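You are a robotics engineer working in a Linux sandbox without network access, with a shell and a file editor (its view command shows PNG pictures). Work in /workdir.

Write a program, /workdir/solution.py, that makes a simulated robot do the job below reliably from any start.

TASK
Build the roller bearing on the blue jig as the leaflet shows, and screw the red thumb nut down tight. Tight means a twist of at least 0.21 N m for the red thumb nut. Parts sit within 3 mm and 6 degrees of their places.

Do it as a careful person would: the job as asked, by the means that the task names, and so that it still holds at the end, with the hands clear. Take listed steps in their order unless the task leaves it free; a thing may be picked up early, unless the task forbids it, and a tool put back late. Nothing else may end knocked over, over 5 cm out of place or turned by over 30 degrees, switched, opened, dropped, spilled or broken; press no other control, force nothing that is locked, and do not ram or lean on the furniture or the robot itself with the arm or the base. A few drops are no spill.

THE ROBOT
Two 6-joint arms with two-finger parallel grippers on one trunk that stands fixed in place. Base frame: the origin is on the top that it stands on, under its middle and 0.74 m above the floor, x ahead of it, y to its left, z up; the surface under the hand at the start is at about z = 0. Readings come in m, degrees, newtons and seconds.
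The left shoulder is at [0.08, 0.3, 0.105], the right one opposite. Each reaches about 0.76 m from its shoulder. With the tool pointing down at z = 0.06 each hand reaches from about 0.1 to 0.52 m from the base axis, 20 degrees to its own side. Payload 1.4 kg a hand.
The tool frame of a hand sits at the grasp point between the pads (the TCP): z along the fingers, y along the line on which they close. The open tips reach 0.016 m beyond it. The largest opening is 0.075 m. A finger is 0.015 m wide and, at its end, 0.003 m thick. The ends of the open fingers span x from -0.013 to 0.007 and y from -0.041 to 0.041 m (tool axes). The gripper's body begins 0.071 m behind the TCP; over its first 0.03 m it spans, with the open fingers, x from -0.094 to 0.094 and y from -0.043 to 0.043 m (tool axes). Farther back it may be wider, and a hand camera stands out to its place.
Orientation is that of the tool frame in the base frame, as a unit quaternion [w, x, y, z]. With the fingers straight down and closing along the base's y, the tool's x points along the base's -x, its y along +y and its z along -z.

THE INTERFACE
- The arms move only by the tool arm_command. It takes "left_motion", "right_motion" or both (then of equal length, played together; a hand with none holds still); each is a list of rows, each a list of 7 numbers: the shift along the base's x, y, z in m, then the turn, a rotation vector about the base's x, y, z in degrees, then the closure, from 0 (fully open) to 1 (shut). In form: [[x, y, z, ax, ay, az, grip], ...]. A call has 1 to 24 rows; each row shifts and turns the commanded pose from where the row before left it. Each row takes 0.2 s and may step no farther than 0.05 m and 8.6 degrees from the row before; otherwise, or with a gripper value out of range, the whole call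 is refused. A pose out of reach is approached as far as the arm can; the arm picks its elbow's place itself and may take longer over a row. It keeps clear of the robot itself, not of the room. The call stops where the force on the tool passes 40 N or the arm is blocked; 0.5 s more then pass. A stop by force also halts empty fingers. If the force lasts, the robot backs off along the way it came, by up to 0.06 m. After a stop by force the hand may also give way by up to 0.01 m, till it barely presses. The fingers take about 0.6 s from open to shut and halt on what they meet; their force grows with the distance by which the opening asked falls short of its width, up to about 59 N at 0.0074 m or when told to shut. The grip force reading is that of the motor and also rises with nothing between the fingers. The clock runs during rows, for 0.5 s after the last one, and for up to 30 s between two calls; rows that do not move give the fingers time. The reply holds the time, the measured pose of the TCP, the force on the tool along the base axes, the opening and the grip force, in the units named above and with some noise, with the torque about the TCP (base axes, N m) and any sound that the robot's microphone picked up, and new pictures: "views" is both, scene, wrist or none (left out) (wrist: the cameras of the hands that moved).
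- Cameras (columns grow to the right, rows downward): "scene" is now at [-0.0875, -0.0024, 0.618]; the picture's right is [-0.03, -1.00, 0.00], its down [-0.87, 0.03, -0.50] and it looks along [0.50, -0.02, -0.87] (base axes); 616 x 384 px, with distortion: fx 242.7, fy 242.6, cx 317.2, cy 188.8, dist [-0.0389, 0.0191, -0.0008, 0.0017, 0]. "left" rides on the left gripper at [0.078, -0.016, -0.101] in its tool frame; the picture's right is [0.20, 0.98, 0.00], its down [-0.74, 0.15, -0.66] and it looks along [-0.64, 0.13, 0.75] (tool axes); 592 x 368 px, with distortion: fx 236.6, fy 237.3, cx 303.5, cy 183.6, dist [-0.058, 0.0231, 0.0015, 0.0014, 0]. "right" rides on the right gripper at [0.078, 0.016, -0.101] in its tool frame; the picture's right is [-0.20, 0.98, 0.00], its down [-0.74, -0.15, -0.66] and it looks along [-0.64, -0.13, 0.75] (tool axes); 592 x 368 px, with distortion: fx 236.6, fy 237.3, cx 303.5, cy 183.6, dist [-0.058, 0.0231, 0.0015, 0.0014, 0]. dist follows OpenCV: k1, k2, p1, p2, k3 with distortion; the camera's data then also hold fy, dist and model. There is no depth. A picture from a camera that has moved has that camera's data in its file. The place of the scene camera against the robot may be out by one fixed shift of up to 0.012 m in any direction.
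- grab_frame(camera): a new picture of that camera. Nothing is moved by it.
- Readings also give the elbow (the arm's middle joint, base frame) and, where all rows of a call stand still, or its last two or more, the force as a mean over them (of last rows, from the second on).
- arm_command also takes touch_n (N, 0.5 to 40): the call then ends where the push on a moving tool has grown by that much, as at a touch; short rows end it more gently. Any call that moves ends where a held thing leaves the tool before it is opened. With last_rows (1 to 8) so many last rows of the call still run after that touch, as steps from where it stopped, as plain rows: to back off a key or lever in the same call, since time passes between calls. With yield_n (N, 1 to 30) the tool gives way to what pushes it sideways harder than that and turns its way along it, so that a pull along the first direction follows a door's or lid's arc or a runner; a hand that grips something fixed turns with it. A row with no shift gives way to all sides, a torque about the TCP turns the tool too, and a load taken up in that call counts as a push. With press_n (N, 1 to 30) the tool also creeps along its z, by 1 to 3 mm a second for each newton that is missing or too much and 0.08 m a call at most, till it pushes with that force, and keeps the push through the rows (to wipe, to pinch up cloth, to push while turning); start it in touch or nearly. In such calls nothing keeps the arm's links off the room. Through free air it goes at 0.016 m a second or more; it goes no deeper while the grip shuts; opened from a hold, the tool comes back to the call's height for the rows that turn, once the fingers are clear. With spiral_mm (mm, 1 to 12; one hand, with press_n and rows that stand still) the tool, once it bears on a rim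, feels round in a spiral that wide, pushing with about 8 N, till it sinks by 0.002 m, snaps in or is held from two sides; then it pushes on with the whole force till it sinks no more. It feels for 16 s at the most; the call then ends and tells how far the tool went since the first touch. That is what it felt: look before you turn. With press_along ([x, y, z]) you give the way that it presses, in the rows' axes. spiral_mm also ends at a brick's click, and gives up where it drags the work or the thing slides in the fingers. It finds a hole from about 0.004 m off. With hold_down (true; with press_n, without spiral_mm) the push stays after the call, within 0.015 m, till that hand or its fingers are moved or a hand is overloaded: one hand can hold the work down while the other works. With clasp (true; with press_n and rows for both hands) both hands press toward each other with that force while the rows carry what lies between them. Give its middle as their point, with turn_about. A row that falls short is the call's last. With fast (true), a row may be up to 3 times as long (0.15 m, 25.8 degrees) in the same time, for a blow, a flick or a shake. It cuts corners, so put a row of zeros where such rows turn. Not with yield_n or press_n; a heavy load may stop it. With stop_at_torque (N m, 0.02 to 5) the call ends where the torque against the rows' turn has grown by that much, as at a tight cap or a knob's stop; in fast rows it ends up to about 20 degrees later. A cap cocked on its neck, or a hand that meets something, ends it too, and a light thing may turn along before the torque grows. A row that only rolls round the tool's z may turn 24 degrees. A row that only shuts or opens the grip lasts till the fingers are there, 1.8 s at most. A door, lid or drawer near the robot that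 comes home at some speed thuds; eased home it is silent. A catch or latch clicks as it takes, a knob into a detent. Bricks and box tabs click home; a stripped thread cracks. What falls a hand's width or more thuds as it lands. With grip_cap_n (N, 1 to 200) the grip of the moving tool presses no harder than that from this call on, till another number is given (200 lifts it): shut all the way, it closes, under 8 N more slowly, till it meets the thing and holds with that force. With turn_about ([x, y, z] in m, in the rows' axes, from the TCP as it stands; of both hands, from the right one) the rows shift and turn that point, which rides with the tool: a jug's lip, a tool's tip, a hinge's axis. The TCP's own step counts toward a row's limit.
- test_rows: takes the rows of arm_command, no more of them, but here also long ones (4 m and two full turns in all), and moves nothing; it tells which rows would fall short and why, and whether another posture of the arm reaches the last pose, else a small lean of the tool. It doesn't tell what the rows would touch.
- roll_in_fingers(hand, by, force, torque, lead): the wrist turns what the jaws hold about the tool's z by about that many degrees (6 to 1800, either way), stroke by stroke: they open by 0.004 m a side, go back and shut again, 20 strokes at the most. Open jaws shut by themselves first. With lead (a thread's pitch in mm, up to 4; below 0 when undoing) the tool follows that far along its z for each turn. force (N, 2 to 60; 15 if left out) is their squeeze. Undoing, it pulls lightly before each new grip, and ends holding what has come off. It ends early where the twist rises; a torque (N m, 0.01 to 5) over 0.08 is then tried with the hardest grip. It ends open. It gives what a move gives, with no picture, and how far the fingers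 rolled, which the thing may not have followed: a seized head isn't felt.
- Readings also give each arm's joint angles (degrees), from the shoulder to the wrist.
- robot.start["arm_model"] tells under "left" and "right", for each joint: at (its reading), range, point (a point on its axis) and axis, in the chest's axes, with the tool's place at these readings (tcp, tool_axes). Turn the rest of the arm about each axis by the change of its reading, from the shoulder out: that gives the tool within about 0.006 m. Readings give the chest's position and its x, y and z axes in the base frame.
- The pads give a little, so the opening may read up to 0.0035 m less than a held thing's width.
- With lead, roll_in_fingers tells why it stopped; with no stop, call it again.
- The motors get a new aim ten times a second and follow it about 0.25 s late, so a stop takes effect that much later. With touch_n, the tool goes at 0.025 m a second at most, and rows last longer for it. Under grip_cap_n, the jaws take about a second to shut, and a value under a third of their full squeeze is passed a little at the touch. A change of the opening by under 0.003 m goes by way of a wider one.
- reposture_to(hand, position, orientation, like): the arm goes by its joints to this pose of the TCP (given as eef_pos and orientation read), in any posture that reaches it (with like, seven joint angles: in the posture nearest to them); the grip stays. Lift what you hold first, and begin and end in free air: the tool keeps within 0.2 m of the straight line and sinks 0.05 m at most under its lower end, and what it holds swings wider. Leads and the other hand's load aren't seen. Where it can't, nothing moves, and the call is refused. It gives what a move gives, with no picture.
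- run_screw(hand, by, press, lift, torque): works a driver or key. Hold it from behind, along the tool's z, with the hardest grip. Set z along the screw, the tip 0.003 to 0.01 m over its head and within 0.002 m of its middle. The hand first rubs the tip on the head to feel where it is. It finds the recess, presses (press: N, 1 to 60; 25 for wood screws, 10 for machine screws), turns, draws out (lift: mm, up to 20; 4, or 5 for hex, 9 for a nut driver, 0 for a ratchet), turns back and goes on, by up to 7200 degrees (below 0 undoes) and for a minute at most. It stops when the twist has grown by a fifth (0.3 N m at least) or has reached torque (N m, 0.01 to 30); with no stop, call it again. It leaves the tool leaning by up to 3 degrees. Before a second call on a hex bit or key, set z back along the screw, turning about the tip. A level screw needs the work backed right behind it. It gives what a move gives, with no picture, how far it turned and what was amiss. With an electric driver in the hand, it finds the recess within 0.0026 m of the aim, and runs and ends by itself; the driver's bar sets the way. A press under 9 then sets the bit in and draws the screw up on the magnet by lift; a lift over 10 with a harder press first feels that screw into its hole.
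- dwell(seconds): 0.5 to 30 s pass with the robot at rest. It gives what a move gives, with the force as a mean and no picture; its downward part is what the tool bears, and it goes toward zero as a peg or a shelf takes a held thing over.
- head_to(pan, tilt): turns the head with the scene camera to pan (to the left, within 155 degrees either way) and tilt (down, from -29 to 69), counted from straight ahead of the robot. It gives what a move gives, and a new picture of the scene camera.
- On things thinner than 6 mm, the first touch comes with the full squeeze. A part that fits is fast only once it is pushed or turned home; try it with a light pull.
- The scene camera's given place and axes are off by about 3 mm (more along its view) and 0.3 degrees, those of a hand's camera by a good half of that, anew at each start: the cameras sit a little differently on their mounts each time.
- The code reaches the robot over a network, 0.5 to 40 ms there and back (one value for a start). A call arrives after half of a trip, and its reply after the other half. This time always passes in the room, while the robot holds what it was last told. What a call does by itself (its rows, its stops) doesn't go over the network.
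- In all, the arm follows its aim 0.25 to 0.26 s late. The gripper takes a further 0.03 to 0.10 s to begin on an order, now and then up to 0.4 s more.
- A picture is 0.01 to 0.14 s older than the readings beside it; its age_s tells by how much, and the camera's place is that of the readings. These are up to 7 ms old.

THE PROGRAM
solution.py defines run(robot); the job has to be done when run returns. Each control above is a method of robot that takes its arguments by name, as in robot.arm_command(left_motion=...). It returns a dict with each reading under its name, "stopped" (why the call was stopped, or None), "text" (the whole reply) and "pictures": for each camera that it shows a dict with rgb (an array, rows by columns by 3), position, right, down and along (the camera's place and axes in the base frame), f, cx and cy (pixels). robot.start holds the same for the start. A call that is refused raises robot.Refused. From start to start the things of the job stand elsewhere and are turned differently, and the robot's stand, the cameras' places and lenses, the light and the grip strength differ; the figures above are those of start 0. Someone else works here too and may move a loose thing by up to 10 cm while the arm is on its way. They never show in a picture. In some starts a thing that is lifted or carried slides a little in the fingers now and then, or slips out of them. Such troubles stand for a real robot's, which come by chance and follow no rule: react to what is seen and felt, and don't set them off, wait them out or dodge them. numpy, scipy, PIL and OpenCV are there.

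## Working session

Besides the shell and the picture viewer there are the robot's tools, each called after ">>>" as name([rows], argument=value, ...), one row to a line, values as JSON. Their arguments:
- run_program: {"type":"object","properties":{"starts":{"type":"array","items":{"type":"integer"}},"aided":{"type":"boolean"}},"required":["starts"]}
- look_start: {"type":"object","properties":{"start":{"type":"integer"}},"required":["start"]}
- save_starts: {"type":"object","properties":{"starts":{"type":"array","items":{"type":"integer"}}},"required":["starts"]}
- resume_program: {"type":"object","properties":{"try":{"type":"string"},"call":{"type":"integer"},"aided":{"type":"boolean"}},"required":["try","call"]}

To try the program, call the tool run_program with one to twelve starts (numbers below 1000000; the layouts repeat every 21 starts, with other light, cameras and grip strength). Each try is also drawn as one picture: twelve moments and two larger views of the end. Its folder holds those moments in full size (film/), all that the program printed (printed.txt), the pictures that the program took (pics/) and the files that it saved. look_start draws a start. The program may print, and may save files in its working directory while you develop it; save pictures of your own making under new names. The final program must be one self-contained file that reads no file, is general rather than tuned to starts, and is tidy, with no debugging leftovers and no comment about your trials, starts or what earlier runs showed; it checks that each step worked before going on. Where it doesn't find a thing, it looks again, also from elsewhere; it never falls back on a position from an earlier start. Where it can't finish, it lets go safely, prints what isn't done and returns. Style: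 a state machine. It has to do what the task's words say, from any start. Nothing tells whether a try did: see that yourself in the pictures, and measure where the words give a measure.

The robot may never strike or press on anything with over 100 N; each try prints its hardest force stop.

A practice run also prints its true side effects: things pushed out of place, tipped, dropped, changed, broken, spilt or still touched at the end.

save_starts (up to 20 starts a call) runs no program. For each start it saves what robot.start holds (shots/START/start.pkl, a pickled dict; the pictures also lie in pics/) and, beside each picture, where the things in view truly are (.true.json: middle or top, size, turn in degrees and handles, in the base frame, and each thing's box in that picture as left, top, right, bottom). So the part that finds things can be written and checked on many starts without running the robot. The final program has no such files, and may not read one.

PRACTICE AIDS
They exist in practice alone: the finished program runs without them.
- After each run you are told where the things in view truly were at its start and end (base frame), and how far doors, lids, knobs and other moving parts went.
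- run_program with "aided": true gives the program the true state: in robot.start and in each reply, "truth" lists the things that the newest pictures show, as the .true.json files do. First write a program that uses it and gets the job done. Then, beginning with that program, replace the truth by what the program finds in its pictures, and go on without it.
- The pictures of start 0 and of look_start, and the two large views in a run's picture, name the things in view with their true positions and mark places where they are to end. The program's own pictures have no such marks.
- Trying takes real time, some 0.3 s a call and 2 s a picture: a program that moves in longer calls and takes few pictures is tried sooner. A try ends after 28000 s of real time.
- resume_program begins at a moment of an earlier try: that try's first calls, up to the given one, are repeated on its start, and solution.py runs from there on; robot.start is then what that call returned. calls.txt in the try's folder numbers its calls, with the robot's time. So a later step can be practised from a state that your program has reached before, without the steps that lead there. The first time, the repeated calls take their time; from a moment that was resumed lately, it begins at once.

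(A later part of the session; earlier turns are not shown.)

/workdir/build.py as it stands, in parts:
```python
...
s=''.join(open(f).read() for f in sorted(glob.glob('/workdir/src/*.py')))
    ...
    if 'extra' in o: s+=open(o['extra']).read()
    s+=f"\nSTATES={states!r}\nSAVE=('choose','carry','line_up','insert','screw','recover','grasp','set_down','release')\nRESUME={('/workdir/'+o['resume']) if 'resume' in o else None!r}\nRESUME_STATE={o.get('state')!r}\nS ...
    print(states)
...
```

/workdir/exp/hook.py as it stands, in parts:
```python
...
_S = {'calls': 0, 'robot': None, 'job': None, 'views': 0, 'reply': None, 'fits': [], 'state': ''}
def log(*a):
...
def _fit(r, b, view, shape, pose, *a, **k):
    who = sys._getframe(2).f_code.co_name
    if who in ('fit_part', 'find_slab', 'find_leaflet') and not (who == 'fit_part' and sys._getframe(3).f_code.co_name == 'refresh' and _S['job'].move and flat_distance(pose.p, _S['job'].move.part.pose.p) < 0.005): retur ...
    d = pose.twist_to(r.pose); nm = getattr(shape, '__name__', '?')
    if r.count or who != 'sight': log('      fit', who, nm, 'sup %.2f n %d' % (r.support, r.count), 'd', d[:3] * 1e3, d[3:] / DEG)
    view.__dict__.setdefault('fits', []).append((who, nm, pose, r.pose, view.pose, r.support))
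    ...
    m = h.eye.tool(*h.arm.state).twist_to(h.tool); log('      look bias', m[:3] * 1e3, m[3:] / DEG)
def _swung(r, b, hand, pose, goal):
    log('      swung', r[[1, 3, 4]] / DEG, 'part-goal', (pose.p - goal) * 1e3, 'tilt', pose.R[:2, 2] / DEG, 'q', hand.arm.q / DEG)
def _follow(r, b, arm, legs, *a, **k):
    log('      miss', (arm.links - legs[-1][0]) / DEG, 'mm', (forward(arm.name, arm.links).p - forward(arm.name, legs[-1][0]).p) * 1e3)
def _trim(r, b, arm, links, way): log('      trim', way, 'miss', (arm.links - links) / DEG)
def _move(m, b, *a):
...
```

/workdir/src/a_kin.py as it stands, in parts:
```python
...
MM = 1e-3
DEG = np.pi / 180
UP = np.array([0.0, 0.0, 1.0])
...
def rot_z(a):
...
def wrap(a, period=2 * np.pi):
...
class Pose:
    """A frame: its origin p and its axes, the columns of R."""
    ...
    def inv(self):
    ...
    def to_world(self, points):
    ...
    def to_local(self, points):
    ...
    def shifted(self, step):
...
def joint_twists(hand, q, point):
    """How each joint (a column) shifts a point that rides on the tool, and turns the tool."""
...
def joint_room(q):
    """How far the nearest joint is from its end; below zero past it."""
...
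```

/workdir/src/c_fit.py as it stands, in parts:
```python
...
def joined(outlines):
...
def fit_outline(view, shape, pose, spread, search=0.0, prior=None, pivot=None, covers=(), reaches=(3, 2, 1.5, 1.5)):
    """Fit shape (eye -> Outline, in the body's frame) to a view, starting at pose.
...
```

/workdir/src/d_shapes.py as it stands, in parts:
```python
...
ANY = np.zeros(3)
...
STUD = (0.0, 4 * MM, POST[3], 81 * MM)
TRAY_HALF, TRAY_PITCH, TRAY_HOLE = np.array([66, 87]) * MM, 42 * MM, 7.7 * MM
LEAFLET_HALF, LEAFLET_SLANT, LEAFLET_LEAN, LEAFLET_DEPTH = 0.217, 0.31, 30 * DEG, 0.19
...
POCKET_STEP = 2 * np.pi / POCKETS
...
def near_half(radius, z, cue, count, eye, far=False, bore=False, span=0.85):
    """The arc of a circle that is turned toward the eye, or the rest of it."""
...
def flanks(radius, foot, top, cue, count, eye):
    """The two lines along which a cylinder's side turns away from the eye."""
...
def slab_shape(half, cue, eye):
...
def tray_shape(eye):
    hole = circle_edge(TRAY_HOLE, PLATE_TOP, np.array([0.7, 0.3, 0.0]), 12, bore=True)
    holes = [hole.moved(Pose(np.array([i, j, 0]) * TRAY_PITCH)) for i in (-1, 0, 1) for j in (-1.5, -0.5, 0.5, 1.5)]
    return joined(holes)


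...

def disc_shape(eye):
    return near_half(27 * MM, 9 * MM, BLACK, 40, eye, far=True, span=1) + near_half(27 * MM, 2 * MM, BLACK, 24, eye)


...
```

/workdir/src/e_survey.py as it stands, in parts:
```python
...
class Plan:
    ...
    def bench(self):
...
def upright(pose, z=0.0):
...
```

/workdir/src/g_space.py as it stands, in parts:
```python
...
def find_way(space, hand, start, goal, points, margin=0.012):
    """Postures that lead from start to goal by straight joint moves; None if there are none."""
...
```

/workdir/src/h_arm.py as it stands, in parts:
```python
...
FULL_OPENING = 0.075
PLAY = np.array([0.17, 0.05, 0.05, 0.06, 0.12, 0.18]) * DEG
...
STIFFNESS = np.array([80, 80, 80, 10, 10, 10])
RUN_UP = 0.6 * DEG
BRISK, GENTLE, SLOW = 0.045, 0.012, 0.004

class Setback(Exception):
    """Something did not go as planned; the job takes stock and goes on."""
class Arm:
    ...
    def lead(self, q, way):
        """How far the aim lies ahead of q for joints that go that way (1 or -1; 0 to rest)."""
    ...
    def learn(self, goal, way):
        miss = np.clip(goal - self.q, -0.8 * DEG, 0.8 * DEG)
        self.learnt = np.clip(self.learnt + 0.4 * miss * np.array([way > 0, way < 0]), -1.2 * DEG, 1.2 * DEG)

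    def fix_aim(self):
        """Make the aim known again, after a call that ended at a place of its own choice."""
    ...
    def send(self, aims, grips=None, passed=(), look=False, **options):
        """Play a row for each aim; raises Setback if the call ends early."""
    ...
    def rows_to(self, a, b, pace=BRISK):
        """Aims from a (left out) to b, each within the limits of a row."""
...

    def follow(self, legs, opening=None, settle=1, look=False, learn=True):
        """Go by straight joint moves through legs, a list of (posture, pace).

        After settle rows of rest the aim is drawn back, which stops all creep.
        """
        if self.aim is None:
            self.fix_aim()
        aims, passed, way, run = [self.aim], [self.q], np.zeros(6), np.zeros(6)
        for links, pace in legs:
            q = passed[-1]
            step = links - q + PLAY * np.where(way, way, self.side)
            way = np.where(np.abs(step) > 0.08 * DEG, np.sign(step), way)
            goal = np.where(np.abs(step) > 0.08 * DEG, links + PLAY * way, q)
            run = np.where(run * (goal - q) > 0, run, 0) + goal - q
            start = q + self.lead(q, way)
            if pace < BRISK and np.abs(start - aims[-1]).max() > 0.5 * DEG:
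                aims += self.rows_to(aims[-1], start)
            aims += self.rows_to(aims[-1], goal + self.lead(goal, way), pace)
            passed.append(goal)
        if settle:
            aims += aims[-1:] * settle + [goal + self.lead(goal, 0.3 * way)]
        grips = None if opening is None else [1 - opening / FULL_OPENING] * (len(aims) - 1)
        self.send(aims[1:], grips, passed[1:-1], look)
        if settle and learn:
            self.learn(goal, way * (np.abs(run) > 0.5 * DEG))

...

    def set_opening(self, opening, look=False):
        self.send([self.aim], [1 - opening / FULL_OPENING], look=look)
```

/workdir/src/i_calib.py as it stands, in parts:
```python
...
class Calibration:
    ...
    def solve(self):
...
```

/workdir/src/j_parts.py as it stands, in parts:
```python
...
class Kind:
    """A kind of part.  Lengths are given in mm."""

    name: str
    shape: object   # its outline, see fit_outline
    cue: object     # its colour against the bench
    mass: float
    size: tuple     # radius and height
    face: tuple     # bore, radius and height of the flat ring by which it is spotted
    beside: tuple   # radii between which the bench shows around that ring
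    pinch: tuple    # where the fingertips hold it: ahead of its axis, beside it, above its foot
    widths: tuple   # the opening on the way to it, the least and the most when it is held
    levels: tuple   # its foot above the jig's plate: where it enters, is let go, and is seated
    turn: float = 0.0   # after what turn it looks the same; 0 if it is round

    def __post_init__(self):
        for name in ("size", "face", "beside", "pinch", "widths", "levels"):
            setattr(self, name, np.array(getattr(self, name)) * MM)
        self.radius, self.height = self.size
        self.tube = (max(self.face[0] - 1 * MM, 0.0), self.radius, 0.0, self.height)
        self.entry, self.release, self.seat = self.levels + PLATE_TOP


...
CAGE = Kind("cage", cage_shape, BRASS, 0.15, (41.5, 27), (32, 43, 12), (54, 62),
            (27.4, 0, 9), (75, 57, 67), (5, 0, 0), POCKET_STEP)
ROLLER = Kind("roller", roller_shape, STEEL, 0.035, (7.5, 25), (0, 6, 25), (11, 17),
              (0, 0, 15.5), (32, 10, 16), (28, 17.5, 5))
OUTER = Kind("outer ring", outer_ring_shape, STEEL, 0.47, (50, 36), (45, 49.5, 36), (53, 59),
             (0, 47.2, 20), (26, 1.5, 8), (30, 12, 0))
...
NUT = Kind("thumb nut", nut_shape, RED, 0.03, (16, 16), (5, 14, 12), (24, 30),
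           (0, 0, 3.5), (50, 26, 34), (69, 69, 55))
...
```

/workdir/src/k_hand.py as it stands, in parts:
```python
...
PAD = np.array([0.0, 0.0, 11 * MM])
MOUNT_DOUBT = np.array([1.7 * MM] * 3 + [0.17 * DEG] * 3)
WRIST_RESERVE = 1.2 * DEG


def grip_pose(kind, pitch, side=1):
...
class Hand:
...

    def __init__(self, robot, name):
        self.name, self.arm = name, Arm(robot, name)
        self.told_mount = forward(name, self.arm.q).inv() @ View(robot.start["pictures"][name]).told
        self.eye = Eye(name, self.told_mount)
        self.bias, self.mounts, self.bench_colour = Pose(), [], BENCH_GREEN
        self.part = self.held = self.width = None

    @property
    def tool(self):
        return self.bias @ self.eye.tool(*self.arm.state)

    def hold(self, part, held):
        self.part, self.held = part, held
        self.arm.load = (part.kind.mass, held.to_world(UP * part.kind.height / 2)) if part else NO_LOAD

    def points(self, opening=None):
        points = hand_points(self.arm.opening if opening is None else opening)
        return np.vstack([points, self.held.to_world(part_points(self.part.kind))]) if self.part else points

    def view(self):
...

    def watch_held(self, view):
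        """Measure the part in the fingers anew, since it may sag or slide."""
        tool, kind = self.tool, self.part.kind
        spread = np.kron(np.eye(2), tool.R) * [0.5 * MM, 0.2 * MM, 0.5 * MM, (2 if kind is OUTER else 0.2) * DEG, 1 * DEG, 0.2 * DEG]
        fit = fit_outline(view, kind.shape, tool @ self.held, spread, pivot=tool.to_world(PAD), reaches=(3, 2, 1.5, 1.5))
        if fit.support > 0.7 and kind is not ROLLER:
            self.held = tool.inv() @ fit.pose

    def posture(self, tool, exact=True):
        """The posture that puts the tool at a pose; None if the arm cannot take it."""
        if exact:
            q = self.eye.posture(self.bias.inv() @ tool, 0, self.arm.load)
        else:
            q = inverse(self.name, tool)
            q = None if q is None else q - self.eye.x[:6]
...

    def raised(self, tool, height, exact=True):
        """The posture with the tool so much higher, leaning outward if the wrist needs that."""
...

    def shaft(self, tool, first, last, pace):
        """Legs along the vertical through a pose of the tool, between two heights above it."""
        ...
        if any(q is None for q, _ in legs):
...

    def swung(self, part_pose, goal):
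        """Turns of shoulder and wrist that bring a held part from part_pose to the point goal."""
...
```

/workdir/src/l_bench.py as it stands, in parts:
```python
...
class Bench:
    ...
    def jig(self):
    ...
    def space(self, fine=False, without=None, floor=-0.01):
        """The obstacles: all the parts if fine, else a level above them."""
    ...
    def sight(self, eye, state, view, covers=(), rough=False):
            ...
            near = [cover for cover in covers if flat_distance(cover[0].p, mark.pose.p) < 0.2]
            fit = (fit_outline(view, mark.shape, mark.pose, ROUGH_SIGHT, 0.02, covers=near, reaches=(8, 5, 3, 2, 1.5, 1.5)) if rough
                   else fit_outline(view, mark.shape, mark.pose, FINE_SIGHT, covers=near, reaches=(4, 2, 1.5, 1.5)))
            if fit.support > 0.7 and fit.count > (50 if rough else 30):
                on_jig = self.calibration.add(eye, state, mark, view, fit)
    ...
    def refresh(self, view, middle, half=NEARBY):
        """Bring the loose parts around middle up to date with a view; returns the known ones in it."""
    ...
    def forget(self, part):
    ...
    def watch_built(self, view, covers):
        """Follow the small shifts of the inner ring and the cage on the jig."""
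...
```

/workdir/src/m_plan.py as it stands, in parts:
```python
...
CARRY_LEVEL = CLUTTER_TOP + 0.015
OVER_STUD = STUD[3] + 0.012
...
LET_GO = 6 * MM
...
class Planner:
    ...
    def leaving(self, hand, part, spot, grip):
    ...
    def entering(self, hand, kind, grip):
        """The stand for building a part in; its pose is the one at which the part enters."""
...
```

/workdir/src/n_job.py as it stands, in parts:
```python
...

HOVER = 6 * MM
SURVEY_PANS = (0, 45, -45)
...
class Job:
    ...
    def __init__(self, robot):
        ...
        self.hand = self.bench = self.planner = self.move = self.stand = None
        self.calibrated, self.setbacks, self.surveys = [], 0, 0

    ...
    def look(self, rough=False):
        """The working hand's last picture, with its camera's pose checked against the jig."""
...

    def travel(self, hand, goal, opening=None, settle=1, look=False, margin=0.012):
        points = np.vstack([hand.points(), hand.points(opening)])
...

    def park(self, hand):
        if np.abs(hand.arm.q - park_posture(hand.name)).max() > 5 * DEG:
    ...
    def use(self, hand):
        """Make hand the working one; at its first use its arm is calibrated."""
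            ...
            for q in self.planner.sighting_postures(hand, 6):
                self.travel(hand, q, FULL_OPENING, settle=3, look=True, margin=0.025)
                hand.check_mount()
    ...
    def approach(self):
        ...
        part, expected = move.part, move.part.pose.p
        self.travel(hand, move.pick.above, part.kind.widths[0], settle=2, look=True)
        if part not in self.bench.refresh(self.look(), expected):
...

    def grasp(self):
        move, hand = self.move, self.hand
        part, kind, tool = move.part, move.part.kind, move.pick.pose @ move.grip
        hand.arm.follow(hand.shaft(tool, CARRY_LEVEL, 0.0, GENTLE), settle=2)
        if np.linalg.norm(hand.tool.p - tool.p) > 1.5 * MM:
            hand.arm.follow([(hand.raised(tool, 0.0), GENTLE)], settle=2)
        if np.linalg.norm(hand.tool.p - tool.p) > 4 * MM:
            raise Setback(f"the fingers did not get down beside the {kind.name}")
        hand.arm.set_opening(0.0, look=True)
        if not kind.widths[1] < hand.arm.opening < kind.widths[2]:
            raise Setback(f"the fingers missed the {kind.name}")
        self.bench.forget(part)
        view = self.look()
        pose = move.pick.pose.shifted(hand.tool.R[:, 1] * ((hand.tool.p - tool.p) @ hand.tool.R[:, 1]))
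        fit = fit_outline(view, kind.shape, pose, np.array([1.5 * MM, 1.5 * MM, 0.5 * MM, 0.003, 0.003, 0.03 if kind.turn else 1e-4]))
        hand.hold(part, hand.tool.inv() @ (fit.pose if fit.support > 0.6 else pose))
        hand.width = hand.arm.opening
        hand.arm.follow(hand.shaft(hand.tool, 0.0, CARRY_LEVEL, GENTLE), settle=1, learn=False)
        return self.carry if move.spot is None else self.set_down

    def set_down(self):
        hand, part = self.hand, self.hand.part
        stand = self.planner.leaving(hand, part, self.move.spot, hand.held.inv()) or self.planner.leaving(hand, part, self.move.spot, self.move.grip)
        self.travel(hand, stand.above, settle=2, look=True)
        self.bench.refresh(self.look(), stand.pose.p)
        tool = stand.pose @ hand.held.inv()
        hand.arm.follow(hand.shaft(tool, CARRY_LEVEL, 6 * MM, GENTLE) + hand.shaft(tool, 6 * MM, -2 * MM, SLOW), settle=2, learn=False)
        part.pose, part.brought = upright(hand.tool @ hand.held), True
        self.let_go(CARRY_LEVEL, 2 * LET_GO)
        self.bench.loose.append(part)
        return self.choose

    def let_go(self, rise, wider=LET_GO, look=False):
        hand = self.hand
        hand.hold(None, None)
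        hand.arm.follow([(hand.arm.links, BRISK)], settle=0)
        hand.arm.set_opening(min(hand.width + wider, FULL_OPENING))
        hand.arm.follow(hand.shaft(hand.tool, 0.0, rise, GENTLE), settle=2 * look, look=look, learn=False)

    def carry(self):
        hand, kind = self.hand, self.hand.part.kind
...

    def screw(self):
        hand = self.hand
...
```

```bash
cd /workdir && cat > ed.py <<'EOF'
def sub(f,a,b,n=1):
    f='/workdir/'+f; s=open(f).read(); assert a in s,(f,a); open(f,'w').write(s.replace(a,b) if n==0 else s.replace(a,b,n))
def block(f,a,b,new):
    """replace from the start of a up to (not including) the next b; b=None: to the end"""
    f='/workdir/'+f; s=open(f).read(); i=s.index(a); j=len(s) if b is None else s.index(b,i+len(a)); open(f,'w').write(s[:i]+new+s[j:])
EOF
python3 - <<'EOF'
from ed import *
sub('src/d_shapes.py','np.array([66, 87]) * MM','np.array([64.4, 85.6]) * MM')
sub('src/d_shapes.py','''    return joined(holes)''','''    return joined(holes + [slab_shape(TRAY_HALF, ORANGE, eye)])''')
sub('src/d_shapes.py','''RED = ''','''ORANGE = np.array([0.9, -0.3, -0.6])
RED = ''')
sub('src/d_shapes.py','''def disc_shape''','''def held_roller_shape(eye):
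    """In the fingers a roller mirrors them and the jig, so only its silhouette is of use."""
    return (near_half(7.55 * MM, 24.25 * MM, ANY, 16, eye, far=True, span=0.8) + flanks(7.55 * MM, 2 * MM, 20 * MM, ANY, 10, eye)
            + near_half(7.55 * MM, 0.75 * MM, ANY, 20, eye, span=0.95))


def disc_shape''')
sub('src/j_parts.py','''    turn: float = 0.0   # after what turn it looks the same; 0 if it is round
''','''    turn: float = 0.0   # after what turn it looks the same; 0 if it is round
    close: object = None   # its outline from close by, if that differs
''')
sub('src/j_parts.py','''        self.radius, self.height = self.size''','''        self.close = self.close or self.shape
        self.radius, self.height = self.size''')
sub('src/j_parts.py','(28, 17.5, 5))','(28, 17.5, 5), close=held_roller_shape)')
sub('src/l_bench.py','ROUGH_SIGHT, 0.02,','ROUGH_SIGHT, 0.035,')
sub('src/l_bench.py','fit.support > 0.7 and fit.count > (50','fit.support > 0.8 and fit.count > (50')
block('src/h_arm.py','    def follow(','    def set_opening','''    def follow(self, legs, opening=None, settle=1, look=False, open_first=False):
        """Go by straight joint moves through legs, a list of (posture, pace).

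        After settle rows of rest the aim is drawn back, which stops all creep.
        """
        if self.aim is None:
            self.fix_aim()
        aims, passed, way, run = [self.aim] * (1 + open_first), [self.q], np.zeros(6), np.zeros(6)
        for links, pace in legs:
            q = passed[-1]
            step = links - q + PLAY * np.where(way, way, self.side)
            way = np.where(np.abs(step) > 0.1 * DEG, np.sign(step), way)
            goal = np.where(np.abs(step) > 0.1 * DEG, links + PLAY * way, q)
            run = np.where(run * (goal - q) > 0, run, 0) + goal - q
            start = q + self.lead(q, way)
            if pace < BRISK and np.abs(start - aims[-1]).max() > 1 * DEG:
                aims += self.rows_to(aims[-1], start)
            aims += self.rows_to(aims[-1], goal + self.lead(goal, way), pace)
            passed.append(goal)
        if settle:
            aims += aims[-1:] * settle + [goal + self.lead(goal, 0.2 * way)]
        grips = None if opening is None else [1 - opening / FULL_OPENING] * (len(aims) - 1)
        self.send(aims[1:], grips, passed[1:-1], look)
        return goal, way * (np.abs(run) > 0.7 * DEG)

    def trim(self, links, tolerance):
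        """Inch the joints toward links till each is within its tolerance; they move in jerks."""
        push, last = np.zeros(6), np.zeros(6)
        for _ in range(8):
            way = np.sign(links - self.links) * (np.abs(links - self.links) > tolerance)
            if not way.any():
                break
            push = np.where(way == last, push + 0.1 * DEG, -0.05 * DEG)
            goal, last = np.where(way, links + PLAY * way, self.q), way
            aim = goal + self.lead(goal, way) + way * push
            self.send([aim, aim, goal + self.lead(goal, 0)])

''')
sub('src/h_arm.py','''RUN_UP = 0.6 * DEG
BRISK, GENTLE, SLOW = 0.045, 0.012, 0.004''','''BRISK, GENTLE, SLOW = 0.045, 0.021, 0.005''')
sub('src/h_arm.py','self.learnt + 0.4 * miss','self.learnt + 0.3 * miss')
block('src/k_hand.py','    def watch_held','    def posture(','''    def measure_held(self, view, pose, doubt):
        """Fit the part in the fingers; doubt is along and about the tool's axes, in mm and degrees."""
        tool = self.tool
        spread = np.kron(np.eye(2), tool.R) * doubt * np.repeat([MM, DEG], 3)
        return fit_outline(view, self.part.kind.close, pose, spread, pivot=tool.to_world(PAD))

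''')
block('src/k_hand.py','    def shaft(','    def swung','''    def shaft(self, tool, heights, pace=GENTLE):
        """Legs along the vertical through a pose of the tool, by way of these heights above it."""
        heights = [h for a, b in zip(heights, heights[1:]) for h in np.linspace(a, b, 2 + int(abs(b - a) / 0.019))[1:]]
        legs = [(self.raised(tool, height), pace) for height in heights]
        if any(q is None for q, _ in legs):
            raise Setback(f"the {self.name} arm cannot go straight up or down there")
        return legs

''')
block('src/k_hand.py','    def swung',None,'''    def swung(self, point, goal):
        """Turns of shoulder and wrist that bring a point that rides on the tool to goal."""
        links, turn = self.arm.links, np.zeros(6)
        start = self.eye.tool(links, 0, self.arm.load)
        local = self.tool.to_local(point)
        for _ in range(3):
            now = self.eye.tool(links + turn, 0, self.arm.load).to_world(local)
            slope = joint_twists(self.name, links + turn, now)[:3, SWUNG]
            turn[SWUNG] += np.linalg.solve(slope, goal - point - (now - start.to_world(local)))
        return turn

    def trim(self, point, goal, tolerances):
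        """Bring a point to goal by shoulder, wrist pitch and wrist yaw, each within its tolerance in m.

        Returns how far the wrist had to move it.
        """
        turn, limits = self.swung(point, goal), np.full(6, np.inf)
        levers = np.linalg.norm(joint_twists(self.name, self.arm.q, point)[:3, SWUNG], axis=0)
        limits[SWUNG] = tolerances / levers
        if joint_room(self.arm.links + turn) < -1 * DEG or np.abs(turn[3:]).max() > 4 * DEG:
            raise Setback(f"the {self.name} hand is too far off its place")
        self.arm.trim(self.arm.links + turn, limits)
        return np.linalg.norm((turn[SWUNG] * levers)[1:])
''')
sub('src/k_hand.py','WRIST_RESERVE = 1.2 * DEG\n','WRIST_RESERVE = 1.2 * DEG\nSWUNG = [1, 3, 4]\n')
block('src/n_job.py','    def travel(','    def park(','''    def way(self, hand, start, goal, opening=None, margin=0.012):
        """Legs from one posture to another, above the parts."""
        points = np.vstack([hand.points(), hand.points(opening)])
        way = find_way(self.planner.space(hand), hand.name, start, goal, points, margin)
        if way is None:
            raise Setback(f"no free way for the {hand.name} arm")
        return [(q, BRISK) for q in way]

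    def travel(self, hand, goal, opening=None, settle=2, margin=0.012):
        """Go to a posture, and take a picture there unless the arm is not to settle."""
        hand.bias = Pose()
        hand.arm.follow(self.way(hand, hand.arm.links, goal, opening, margin), opening, settle, look=settle > 0)

''')
sub('src/n_job.py','settle=3, look=True, margin','settle=3, margin')
sub('src/n_job.py','part.kind.widths[0], settle=2, look=True)','part.kind.widths[0])')
block('src/n_job.py','    def grasp(','    def screw(','''    def grasp(self):
        move, hand = self.move, self.hand
        part, kind, tool = move.part, move.part.kind, move.pick.pose @ move.grip
        hand.arm.learn(*hand.arm.follow(hand.shaft(tool, [CARRY_LEVEL, 8 * MM, 0.0]), settle=2))
        if (hand.tool.p - tool.p)[2] > 6 * MM:
            raise Setback(f"the fingers did not get down beside the {kind.name}")
        hand.trim(hand.tool.to_world(PAD), tool.to_world(PAD), np.array([0.9, 1.3, 1.3]) * MM)
        hand.arm.set_opening(0.0, look=True)
        if not kind.widths[1] < hand.arm.opening < kind.widths[2]:
            raise Setback(f"the fingers missed the {kind.name}")
        self.bench.forget(part)
        view, across = self.look(), hand.tool.R[:, 1]
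        pose = move.pick.pose.shifted(across * ((hand.tool.p - tool.p) @ across))
        fit = fit_outline(view, kind.close, pose, np.array([1.2 * MM, 1.2 * MM, 0.3 * MM, 0.003, 0.003, 0.03 if kind.turn else 1e-4]))
        hand.hold(part, hand.tool.inv() @ (fit.pose if fit.support > 0.5 else pose))
        hand.width = hand.arm.opening
        return self.carry if move.spot is None else self.set_down

    def lift_to(self, stand):
        """Legs that lift the held part from where it is and take it above a stand."""
        hand = self.hand
        legs = hand.shaft(hand.tool, [0.0, max(CARRY_LEVEL - hand.part_pose.p[2], 1 * MM)])
        hand.bias = Pose()
        return legs + self.way(hand, legs[-1][0], stand.above)

    def set_down(self):
        hand, part = self.hand, self.hand.part
        stand = self.planner.leaving(hand, part, self.move.spot, hand.held.inv()) or self.planner.leaving(hand, part, self.move.spot, self.move.grip)
        hand.arm.follow(self.lift_to(stand), settle=2, look=True)
        self.bench.refresh(self.look(), stand.pose.p)
        tool = stand.pose @ hand.held.inv()
        hand.arm.follow(hand.shaft(tool, [CARRY_LEVEL, 6 * MM]) + hand.shaft(tool, [6 * MM, -2 * MM], SLOW), settle=2)
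        part.pose, part.brought = upright(hand.part_pose), True
        self.let_go(CARRY_LEVEL, 2 * LET_GO)
        self.bench.loose.append(part)
        return self.choose

    def let_go(self, rise, wider=LET_GO, look=False):
        hand = self.hand
        hand.hold(None, None)
        hand.arm.follow(hand.shaft(hand.tool, [0.0, rise]), min(hand.width + wider, FULL_OPENING), 1 + look, look, open_first=True)

    def carry(self):
        hand, kind = self.hand, self.hand.part.kind
        self.stand = self.planner.entering(hand, kind, hand.held.inv()) or self.planner.entering(hand, kind, self.move.grip)
        legs = self.lift_to(self.stand)
        if kind is ROLLER:
            self.hover(legs + legs[-1:], OVER_STUD)
        else:
            hand.arm.follow(legs, settle=2, look=True)
            self.watch()
            self.hover([], hand.part_pose.p[2])
        return self.line_up

    def hover(self, legs, level):
        """After legs, come from a level to just above the entry, from where the shoulder alone gets there."""
        hand, entry = self.hand, self.entry()
        tool = entry @ hand.held.inv()
        down = hand.shaft(tool, [level - entry.p[2], HOVER + 6 * MM, 0.0])
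        posture = down.pop()[0]
        posture[1] += HOVER / joint_twists(hand.name, posture, entry.p)[2, 1]
        hand.arm.learn(*hand.arm.follow(legs + down + [(posture, GENTLE)], settle=3, look=True))

    def watch(self):
        """Measure the part in the fingers and those on the jig in the last picture."""
        hand, kind = self.hand, self.hand.part.kind
        view = self.look()
        fit = hand.measure_held(view, hand.part_pose, [0.5, 0.5, 0.3, 2 if kind is OUTER else 0.2, 1 if kind is CAGE else 0.3, 0.2])
        if fit.support > 0.7:
            hand.held = hand.tool.inv() @ fit.pose
        self.bench.watch_built(view, [(hand.part_pose, kind.tube)])

    def entry(self):
        """The pose at which the held part enters its place."""
        kind = self.hand.part.kind
        return Pose(self.bench.jig.to_world(self.bench.seat(kind) * [1, 1, 0] + UP * kind.entry), self.stand.pose.R)

    def line_up(self):
        hand = self.hand
        for _ in range(3):
            self.watch()
            if hand.trim(hand.part_pose.p, self.entry().p, np.array([np.inf, 0.35, 0.3]) * MM) < 2.5 * MM:
                break
            hand.arm.send([hand.arm.aim], look=True)
        return self.insert

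    def insert(self):
        hand, kind = self.hand, self.hand.part.kind
        entry = self.entry()
        tool = Pose(entry.p, hand.part_pose.R) @ hand.held.inv()
        depth = kind.entry - kind.release + (2 * MM if kind.release == kind.seat else 0)
        start = hand.arm.links + hand.swung(hand.part_pose.p, entry.p - UP * 2 * MM) * [0, 1, 0, 0, 0, 0]
        first = min(depth, 12 * MM)
        hand.arm.follow([(start, SLOW)] + (hand.shaft(tool, [-2 * MM, -first], SLOW) if first > 3 * MM else []), settle=2)
        if first > 3 * MM and hand.part_pose.p[2] > entry.p[2] - 3.5 * MM:
            self.tries += 1
            if self.tries > 3:
                raise Setback(f"the {kind.name} did not go in")
            self.hover([], hand.part_pose.p[2])
            return self.line_up
        if depth > first:
            hand.arm.follow(hand.shaft(tool, [-first, -depth], 2 * SLOW), settle=2)
        return self.screw if kind is NUT else self.release

    def release(self):
        hand, part = self.hand, self.hand.part
        pose = self.bench.jig.inv() @ hand.part_pose
        seat = self.bench.seat(part.kind)
        self.let_go(OVER_STUD - pose.p[2] - part.kind.pinch[2], look=True)
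        part.pose = Pose(seat, rot_z(wrap(pose.yaw, POCKET_STEP)))
        self.bench.built.append(part)
        self.tries = 0
        self.bench.watch_built(self.look(), [])
        return self.choose

''')
sub('src/n_job.py','self.calibrated, self.setbacks, self.surveys = [], 0, 0','self.calibrated, self.setbacks, self.surveys, self.tries = [], 0, 0, 0')
sub('src/n_job.py','HOVER = 6 * MM','HOVER = 7 * MM')
sub('src/k_hand.py','''    def hold(self''','''    @property
    def part_pose(self):
        return self.tool @ self.held

    def hold(self''')
sub('exp/hook.py','''def _swung(r, b, hand, pose, goal):
    log('      swung', r[[1, 3, 4]] / DEG, 'part-goal', (pose.p - goal) * 1e3, 'tilt', pose.R[:2, 2] / DEG, 'q', hand.arm.q / DEG)''','''def _swung(r, b, hand, point, goal):
    log('      swung', r[[1, 3, 4]] / DEG, 'part-goal', (point - goal) * 1e3, *(['tilt', hand.part_pose.R[:2, 2] / DEG] if hand.part else []), 'q', hand.arm.q / DEG)''')
sub('exp/hook.py','''def _trim(r, b, arm, links, way): log('      trim', way, 'miss', (arm.links - links) / DEG)''','''def _trim(r, b, arm, links, tol): log('      trim miss', ((arm.links - links) / DEG)[[1, 3, 4]])''')
sub('exp/hook.py','''def _follow(r, b, arm, legs, *a, **k):
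''','''def _follow(r, b, arm, legs, *a, **k):
    with open('follow.pkl', 'ab') as f: pickle.dump((_S['state'], arm.name, r, arm.q, arm.load, arm.learnt, k.get('settle', a[1] if len(a) > 1 else 1), legs[-1][1], arm.lead(*r)), f)
''')
sub('exp/hook.py','''    who = sys._getframe(2).f_code.co_name
''','''    who = sys._getframe(2).f_code.co_name
    if who == 'check_mount' and _S['calls']: return
''')
EOF
sed -i 's/^    job=s\[s.index.*$/    job=s[s.index("# ---- states"):]; states=[n for n in re.findall(r"    def (\\w+)\\(self\\):",job) if re.search(r"self\\.%s\\b(?![(.])"%n,s[s.index("class Job"):]) or n=="begin"]/' build.py; python3 build.py
```

```text
['begin', 'survey', 'choose', 'approach', 'grasp', 'set_down', 'carry', 'entry', 'line_up', 'insert', 'release', 'screw', 'recover', 'give_up']
2086 lines
```

>>> run_program(starts=[1,9], aided=true)

```text
start 1: the program ran to its end; ended at 582 s after 250 calls; force stops 0; side effects: none; picture: runs/013_start1/film.png
truly, at the start (base frame, m): bearing roller middle [0.2, -0.022, 0.013], turned 37.0 degrees; bearing roller middle [0.229, 0.047, 0.013], turned 94.0 degrees; bearing roller middle [0.439, -0.025, 0.013], turned 6.0 degrees; bearing roller middle [0.551, -0.164, 0.013], turned 70.0 degrees; bearing roller middle [0.398, -0.084, 0.013], turned 27.0 degrees; bearing roller middle [0.108, 0.003, 0.013], turned 28.0 degrees; bearing roller middle [0.115, 0.147, 0.013], turned -97.0 degrees; bearing roller middle [0.411, -0.265, 0.013], turned -48.0 degrees; bearing roller middle [0.24, -0.23, 0.013], turned 154.0 degrees; bearing roller middle [0.297, 0.017, 0.013], turned -137.0 degrees; bearing roller middle [0.158, -0.03, 0.013], turned 67.0 degrees; bearing roller middle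 [0.402, -0.215, 0.013], turned -143.0 degrees; ribbed inner ring middle [0.194, 0.2, 0.016], turned -9.0 degrees; brass cage middle [0.35, 0.315, 0.013], turned -83.0 degrees; wide outer ring middle [0.374, 0.475, 0.018], turned 77.0 degrees; thin angle ring middle [0.221, 0.383, 0.007], turned 82.0 degrees
truly, at the end (base frame, m): bearing roller middle [0.323, 0.083, 0.03], turned 26.0 degrees; bearing roller middle [0.29, 0.1, 0.03], turned 1.0 degrees; bearing roller middle [0.341, 0.089, 0.03], turned -95.0 degrees; bearing roller middle [0.287, 0.137, 0.03], turned -172.0 degrees; bearing roller middle [0.301, 0.151, 0.03], turned -20.0 degrees; bearing roller middle [0.351, 0.14, 0.03], turned 120.0 degrees; bearing roller middle [0.358, 0.122, 0.03], turned -56.0 degrees; bearing roller middle [0.411, -0.265, 0.013], turned -48.0 degrees; bearing roller middle [0.337, 0.152, 0.03], turned -42.0 degrees; bearing roller middle [0.282, 0.118, 0.03], turned 143.0 degrees; bearing roller middle [0.319, 0.157, 0.03], turned -154.0 degrees; bearing roller middle [0.304, 0.087, 0.03], turned -113.0 degrees; ribbed inner ring middle [0.32, 0.12, 0.028], turned 36.0 degrees; brass cage middle [0.321, 0.12, 0.025], turned -117.0 degrees; wide outer ring middle [0.374, 0.475, 0.018], turned 77.0 degrees; thin angle ring middle [0.221, 0.383, 0.007], turned 82.0 degrees
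Not done: roller, outer ring, angle ring, clamp disc, thumb nut
calls 250 built 13

start 9: the program ran to its end; ended at 442 s after 168 calls; force stops 0; side effects: none; picture: runs/013_start9/film.png
truly, at the start (base frame, m): bearing roller middle [0.436, 0.072, 0.013], turned 25.0 degrees; bearing roller middle [0.429, -0.04, 0.013], turned 17.0 degrees; bearing roller middle [0.221, 0.192, 0.013], turned 67.0 degrees; bearing roller middle [0.093, 0.085, 0.013], turned -73.0 degrees; bearing roller middle [0.232, 0.137, 0.013], turned 2.0 degrees; bearing roller middle [0.123, -0.019, 0.013], turned -156.0 degrees; bearing roller middle [0.329, -0.122, 0.013], turned 87.0 degrees; bearing roller middle [0.227, 0.345, 0.013], turned -75.0 degrees; bearing roller middle [0.497, -0.001, 0.013], turned 150.0 degrees; bearing roller middle [0.462, -0.108, 0.013], turned -21.0 degrees; bearing roller middle [0.195, -0.023, 0.013], turned -145.0 degrees; bearing roller middle [0.182, 0.103, 0.013], turned -52.0 degrees; ribbed inner ring middle [0.437, 0.187, 0.016], turned 146.0 degrees; brass cage middle [0.322, 0.441, 0.013], turned 86.0 degrees; wide outer ring middle [0.046, 0.493, 0.018], turned 62.0 degrees; thin angle ring middle [0.437, 0.349, 0.007], turned 1.0 degrees
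truly, at the end (base frame, m): bearing roller middle [0.436, 0.072, 0.013], turned 25.0 degrees; bearing roller middle [0.429, -0.04, 0.013], turned 17.0 degrees; bearing roller middle [0.221, 0.192, 0.013], turned 67.0 degrees; bearing roller middle [0.329, -0.122, 0.013], turned 87.0 degrees; bearing roller middle [0.227, 0.345, 0.013], turned -75.0 degrees; bearing roller middle [0.497, -0.001, 0.013], turned 150.0 degrees; bearing roller middle [0.462, -0.108, 0.013], turned -21.0 degrees; thin angle ring middle [0.437, 0.349, 0.007], turned 1.0 degrees; clamp disc middle [0.52, -0.094, 0.005], turned 99.0 degrees; red thumb nut middle [0.115, -0.118, 0.008], turned -121.0 degrees; roller rack middle [0.3, 0.0, 0.006], turned -90.0 degrees; leaflet middle [0.628, 0.261, 0.133], turned -90.0 degrees
Setback: the fingers missed the roller
calls 168 built 7
```

```bash
cd /workdir && wc -l src/*.py && cat src/n_job.py
```

```text
  200 src/a_kin.py
   76 src/b_view.py
  166 src/c_fit.py
  181 src/d_shapes.py
  107 src/e_survey.py
   40 src/f_body.py
  104 src/g_space.py
  139 src/h_arm.py
  130 src/i_calib.py
  105 src/j_parts.py
  128 src/k_hand.py
  137 src/l_bench.py
  204 src/m_plan.py
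  257 src/n_job.py
 1974 total


# --------------------------------------------------------------------------
# The job
# --------------------------------------------------------------------------

HOVER = 7 * MM
SURVEY_PANS = (0, 45, -45)
NUT_TORQUE = 0.3
MOST_SETBACKS = 4


class Job:
    """The state machine: each state is a method that returns the next one."""

    def __init__(self, robot):
        self.robot = robot
        self.hands = [Hand(robot, name) for name in SIDE]
        self.hand = self.bench = self.planner = self.move = self.stand = None
        self.calibrated, self.setbacks, self.surveys, self.tries = [], 0, 0, 0

    def run(self, state):
        while state:
            try:
                state = state()
            except (Setback, self.robot.Refused) as setback:
                print("Setback:", setback)
                state = self.recover

    # ---- looking and travelling ------------------------------------------

    def scene(self, reply):
        view = View(reply["pictures"]["scene"])
        colour = view.bench_colour()
        view.balance(BENCH_GREEN if colour is None else colour)
        hide_stand(view)
        for hand in self.hands:
            hide_arm(view, hand.name, hand.arm.q, hand.arm.opening)
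        return view

    def look(self, rough=False):
        """The working hand's last picture, with its camera's pose checked against the jig."""
        hand = self.hand
        view, state = hand.view(), hand.arm.state
        covers = [(hand.eye.tool(*state) @ hand.held, hand.part.kind.tube)] if hand.part else []
        self.bench.sight(hand.eye, state, view, covers, rough)
        hand.bias = view.pose @ hand.eye.camera(state).inv()
        return view

    def way(self, hand, start, goal, opening=None, margin=0.012):
        """Legs from one posture to another, above the parts."""
        points = np.vstack([hand.points(), hand.points(opening)])
        way = find_way(self.planner.space(hand), hand.name, start, goal, points, margin)
        if way is None:
            raise Setback(f"no free way for the {hand.name} arm")
        return [(q, BRISK) for q in way]

    def travel(self, hand, goal, opening=None, settle=2, margin=0.012):
        """Go to a posture, and take a picture there unless the arm is not to settle."""
        hand.bias = Pose()
        hand.arm.follow(self.way(hand, hand.arm.links, goal, opening, margin), opening, settle, look=settle > 0)

    def park(self, hand):
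        if np.abs(hand.arm.q - park_posture(hand.name)).max() > 5 * DEG:
            self.travel(hand, park_posture(hand.name), FULL_OPENING, settle=0)

    def use(self, hand):
        """Make hand the working one; at its first use its arm is calibrated."""
        self.park(self.planner.other(hand))
        self.hand = hand
        if hand not in self.calibrated:
            for q in self.planner.sighting_postures(hand, 6):
                self.travel(hand, q, FULL_OPENING, settle=3, margin=0.025)
                hand.check_mount()
                self.look(rough=True)
                self.bench.calibration.refine()
            self.calibrated.append(hand)
        return hand

    # ---- states ----------------------------------------------------------

    def begin(self):
        view = self.scene(self.robot.start)
        jig = find_jig(view)
        self.bench = Bench(jig, find_tray(view), find_leaflet(view, jig), [hand.eye for hand in self.hands])
        self.planner = Planner(self.bench, self.hands)
        for hand in self.hands:
            hand.check_mount()
        return self.survey

    def survey(self):
        bench = self.bench
        for hand in self.hands:
            self.park(hand)
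        views = [self.scene(self.robot.head_to(pan=pan, tilt=62)) for pan in SURVEY_PANS]
        if not self.surveys:
            bench.leaflet = find_leaflet(views[0], bench.jig) or bench.leaflet
            bench.sight(bench.head, views[0].told, views[0], rough=True)
            self.use(self.planner.builder)
            bench.leaflet = upright(bench.leaflet.shifted(bench.head.x[:3]))
        self.surveys += 1
        bench.loose = []
        for view in views:
            bench.sight(bench.head, view.told, view)
            bench.add(find_parts(view, bench.wanted(), (0.42, 0.0), (0.52, 0.8), bench.taken))
        return self.choose

    def choose(self):
        self.move = self.planner.next_move(self.hand)
        if self.move is None:
            return self.survey if self.surveys < 3 else self.give_up
        return self.approach

    def approach(self):
        move, hand = self.move, self.use(self.move.hand)
        part, expected = move.part, move.part.pose.p
        self.travel(hand, move.pick.above, part.kind.widths[0])
        if part not in self.bench.refresh(self.look(), expected):
            self.bench.forget(part)
            return self.choose
        move.pick = self.planner.taking(hand, part, part.pose, move.grip, move.pick.pose)
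        return self.grasp if move.pick and flat_distance(expected, part.pose.p) < 0.015 else self.choose

    def grasp(self):
        move, hand = self.move, self.hand
        part, kind, tool = move.part, move.part.kind, move.pick.pose @ move.grip
        hand.arm.learn(*hand.arm.follow(hand.shaft(tool, [CARRY_LEVEL, 8 * MM, 0.0]), settle=2))
        if (hand.tool.p - tool.p)[2] > 6 * MM:
            raise Setback(f"the fingers did not get down beside the {kind.name}")
        hand.trim(hand.tool.to_world(PAD), tool.to_world(PAD), np.array([0.9, 1.3, 1.3]) * MM)
        hand.arm.set_opening(0.0, look=True)
        if not kind.widths[1] < hand.arm.opening < kind.widths[2]:
            raise Setback(f"the fingers missed the {kind.name}")
        self.bench.forget(part)
        view, across = self.look(), hand.tool.R[:, 1]
        pose = move.pick.pose.shifted(across * ((hand.tool.p - tool.p) @ across))
        fit = fit_outline(view, kind.close, pose, np.array([1.2 * MM, 1.2 * MM, 0.3 * MM, 0.003, 0.003, 0.03 if kind.turn else 1e-4]))
        hand.hold(part, hand.tool.inv() @ (fit.pose if fit.support > 0.5 else pose))
        hand.width = hand.arm.opening
        return self.carry if move.spot is None else self.set_down

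    def lift_to(self, stand):
        """Legs that lift the held part from where it is and take it above a stand."""
        hand = self.hand
        legs = hand.shaft(hand.tool, [0.0, max(CARRY_LEVEL - hand.part_pose.p[2], 1 * MM)])
        hand.bias = Pose()
        return legs + self.way(hand, legs[-1][0], stand.above)

    def set_down(self):
        hand, part = self.hand, self.hand.part
        stand = self.planner.leaving(hand, part, self.move.spot, hand.held.inv()) or self.planner.leaving(hand, part, self.move.spot, self.move.grip)
        hand.arm.follow(self.lift_to(stand), settle=2, look=True)
        self.bench.refresh(self.look(), stand.pose.p)
        tool = stand.pose @ hand.held.inv()
        hand.arm.follow(hand.shaft(tool, [CARRY_LEVEL, 6 * MM]) + hand.shaft(tool, [6 * MM, -2 * MM], SLOW), settle=2)
        part.pose, part.brought = upright(hand.part_pose), True
        self.let_go(CARRY_LEVEL, 2 * LET_GO)
        self.bench.loose.append(part)
        return self.choose

    def let_go(self, rise, wider=LET_GO, look=False):
        hand = self.hand
        hand.hold(None, None)
        hand.arm.follow(hand.shaft(hand.tool, [0.0, rise]), min(hand.width + wider, FULL_OPENING), 1 + look, look, open_first=True)

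    def carry(self):
        hand, kind = self.hand, self.hand.part.kind
        self.stand = self.planner.entering(hand, kind, hand.held.inv()) or self.planner.entering(hand, kind, self.move.grip)
        legs = self.lift_to(self.stand)
        if kind is ROLLER:
            self.hover(legs + legs[-1:], OVER_STUD)
        else:
            hand.arm.follow(legs, settle=2, look=True)
            self.watch()
            self.hover([], hand.part_pose.p[2])
        return self.line_up

    def hover(self, legs, level):
        """After legs, come from a level to just above the entry, from where the shoulder alone gets there."""
        hand, entry = self.hand, self.entry()
        tool = entry @ hand.held.inv()
        down = hand.shaft(tool, [level - entry.p[2], HOVER + 6 * MM, 0.0])
        posture = down.pop()[0]
        posture[1] += HOVER / joint_twists(hand.name, posture, entry.p)[2, 1]
        hand.arm.learn(*hand.arm.follow(legs + down + [(posture, GENTLE)], settle=3, look=True))

    def watch(self):
        """Measure the part in the fingers and those on the jig in the last picture."""
        hand, kind = self.hand, self.hand.part.kind
        view = self.look()
        fit = hand.measure_held(view, hand.part_pose, [0.5, 0.5, 0.3, 2 if kind is OUTER else 0.2, 1 if kind is CAGE else 0.3, 0.2])
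        if fit.support > 0.7:
            hand.held = hand.tool.inv() @ fit.pose
        self.bench.watch_built(view, [(hand.part_pose, kind.tube)])

    def entry(self):
        """The pose at which the held part enters its place."""
        kind = self.hand.part.kind
        return Pose(self.bench.jig.to_world(self.bench.seat(kind) * [1, 1, 0] + UP * kind.entry), self.stand.pose.R)

    def line_up(self):
        hand = self.hand
        for _ in range(3):
            self.watch()
            if hand.trim(hand.part_pose.p, self.entry().p, np.array([np.inf, 0.35, 0.3]) * MM) < 2.5 * MM:
                break
            hand.arm.send([hand.arm.aim], look=True)
        return self.insert

    def insert(self):
        hand, kind = self.hand, self.hand.part.kind
        entry = self.entry()
        tool = Pose(entry.p, hand.part_pose.R) @ hand.held.inv()
        depth = kind.entry - kind.release + (2 * MM if kind.release == kind.seat else 0)
        start = hand.arm.links + hand.swung(hand.part_pose.p, entry.p - UP * 2 * MM) * [0, 1, 0, 0, 0, 0]
        first = min(depth, 12 * MM)
        hand.arm.follow([(start, SLOW)] + (hand.shaft(tool, [-2 * MM, -first], SLOW) if first > 3 * MM else []), settle=2)
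        if first > 3 * MM and hand.part_pose.p[2] > entry.p[2] - 3.5 * MM:
            self.tries += 1
            if self.tries > 3:
                raise Setback(f"the {kind.name} did not go in")
            self.hover([], hand.part_pose.p[2])
            return self.line_up
        if depth > first:
            hand.arm.follow(hand.shaft(tool, [-first, -depth], 2 * SLOW), settle=2)
        return self.screw if kind is NUT else self.release

    def release(self):
        hand, part = self.hand, self.hand.part
        pose = self.bench.jig.inv() @ hand.part_pose
        seat = self.bench.seat(part.kind)
        self.let_go(OVER_STUD - pose.p[2] - part.kind.pinch[2], look=True)
        part.pose = Pose(seat, rot_z(wrap(pose.yaw, POCKET_STEP)))
        self.bench.built.append(part)
        self.tries = 0
        self.bench.watch_built(self.look(), [])
        return self.choose

    def screw(self):
        hand = self.hand
        for _ in range(5):
            reply = self.robot.roll_in_fingers(hand=hand.name, by=1800, force=15, torque=NUT_TORQUE, lead=1.25)
            hand.arm.note(reply)
            print(reply["text"][-700:])
            self.robot.grab_frame(camera=hand.name)
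        return None

    def recover(self):
        return None

    def give_up(self):
        print("Not done:", ", ".join(kind.name for kind in STEPS[len(self.bench.built):]))


def run(robot):
    job = Job(robot)
    job.run(job.begin)
```

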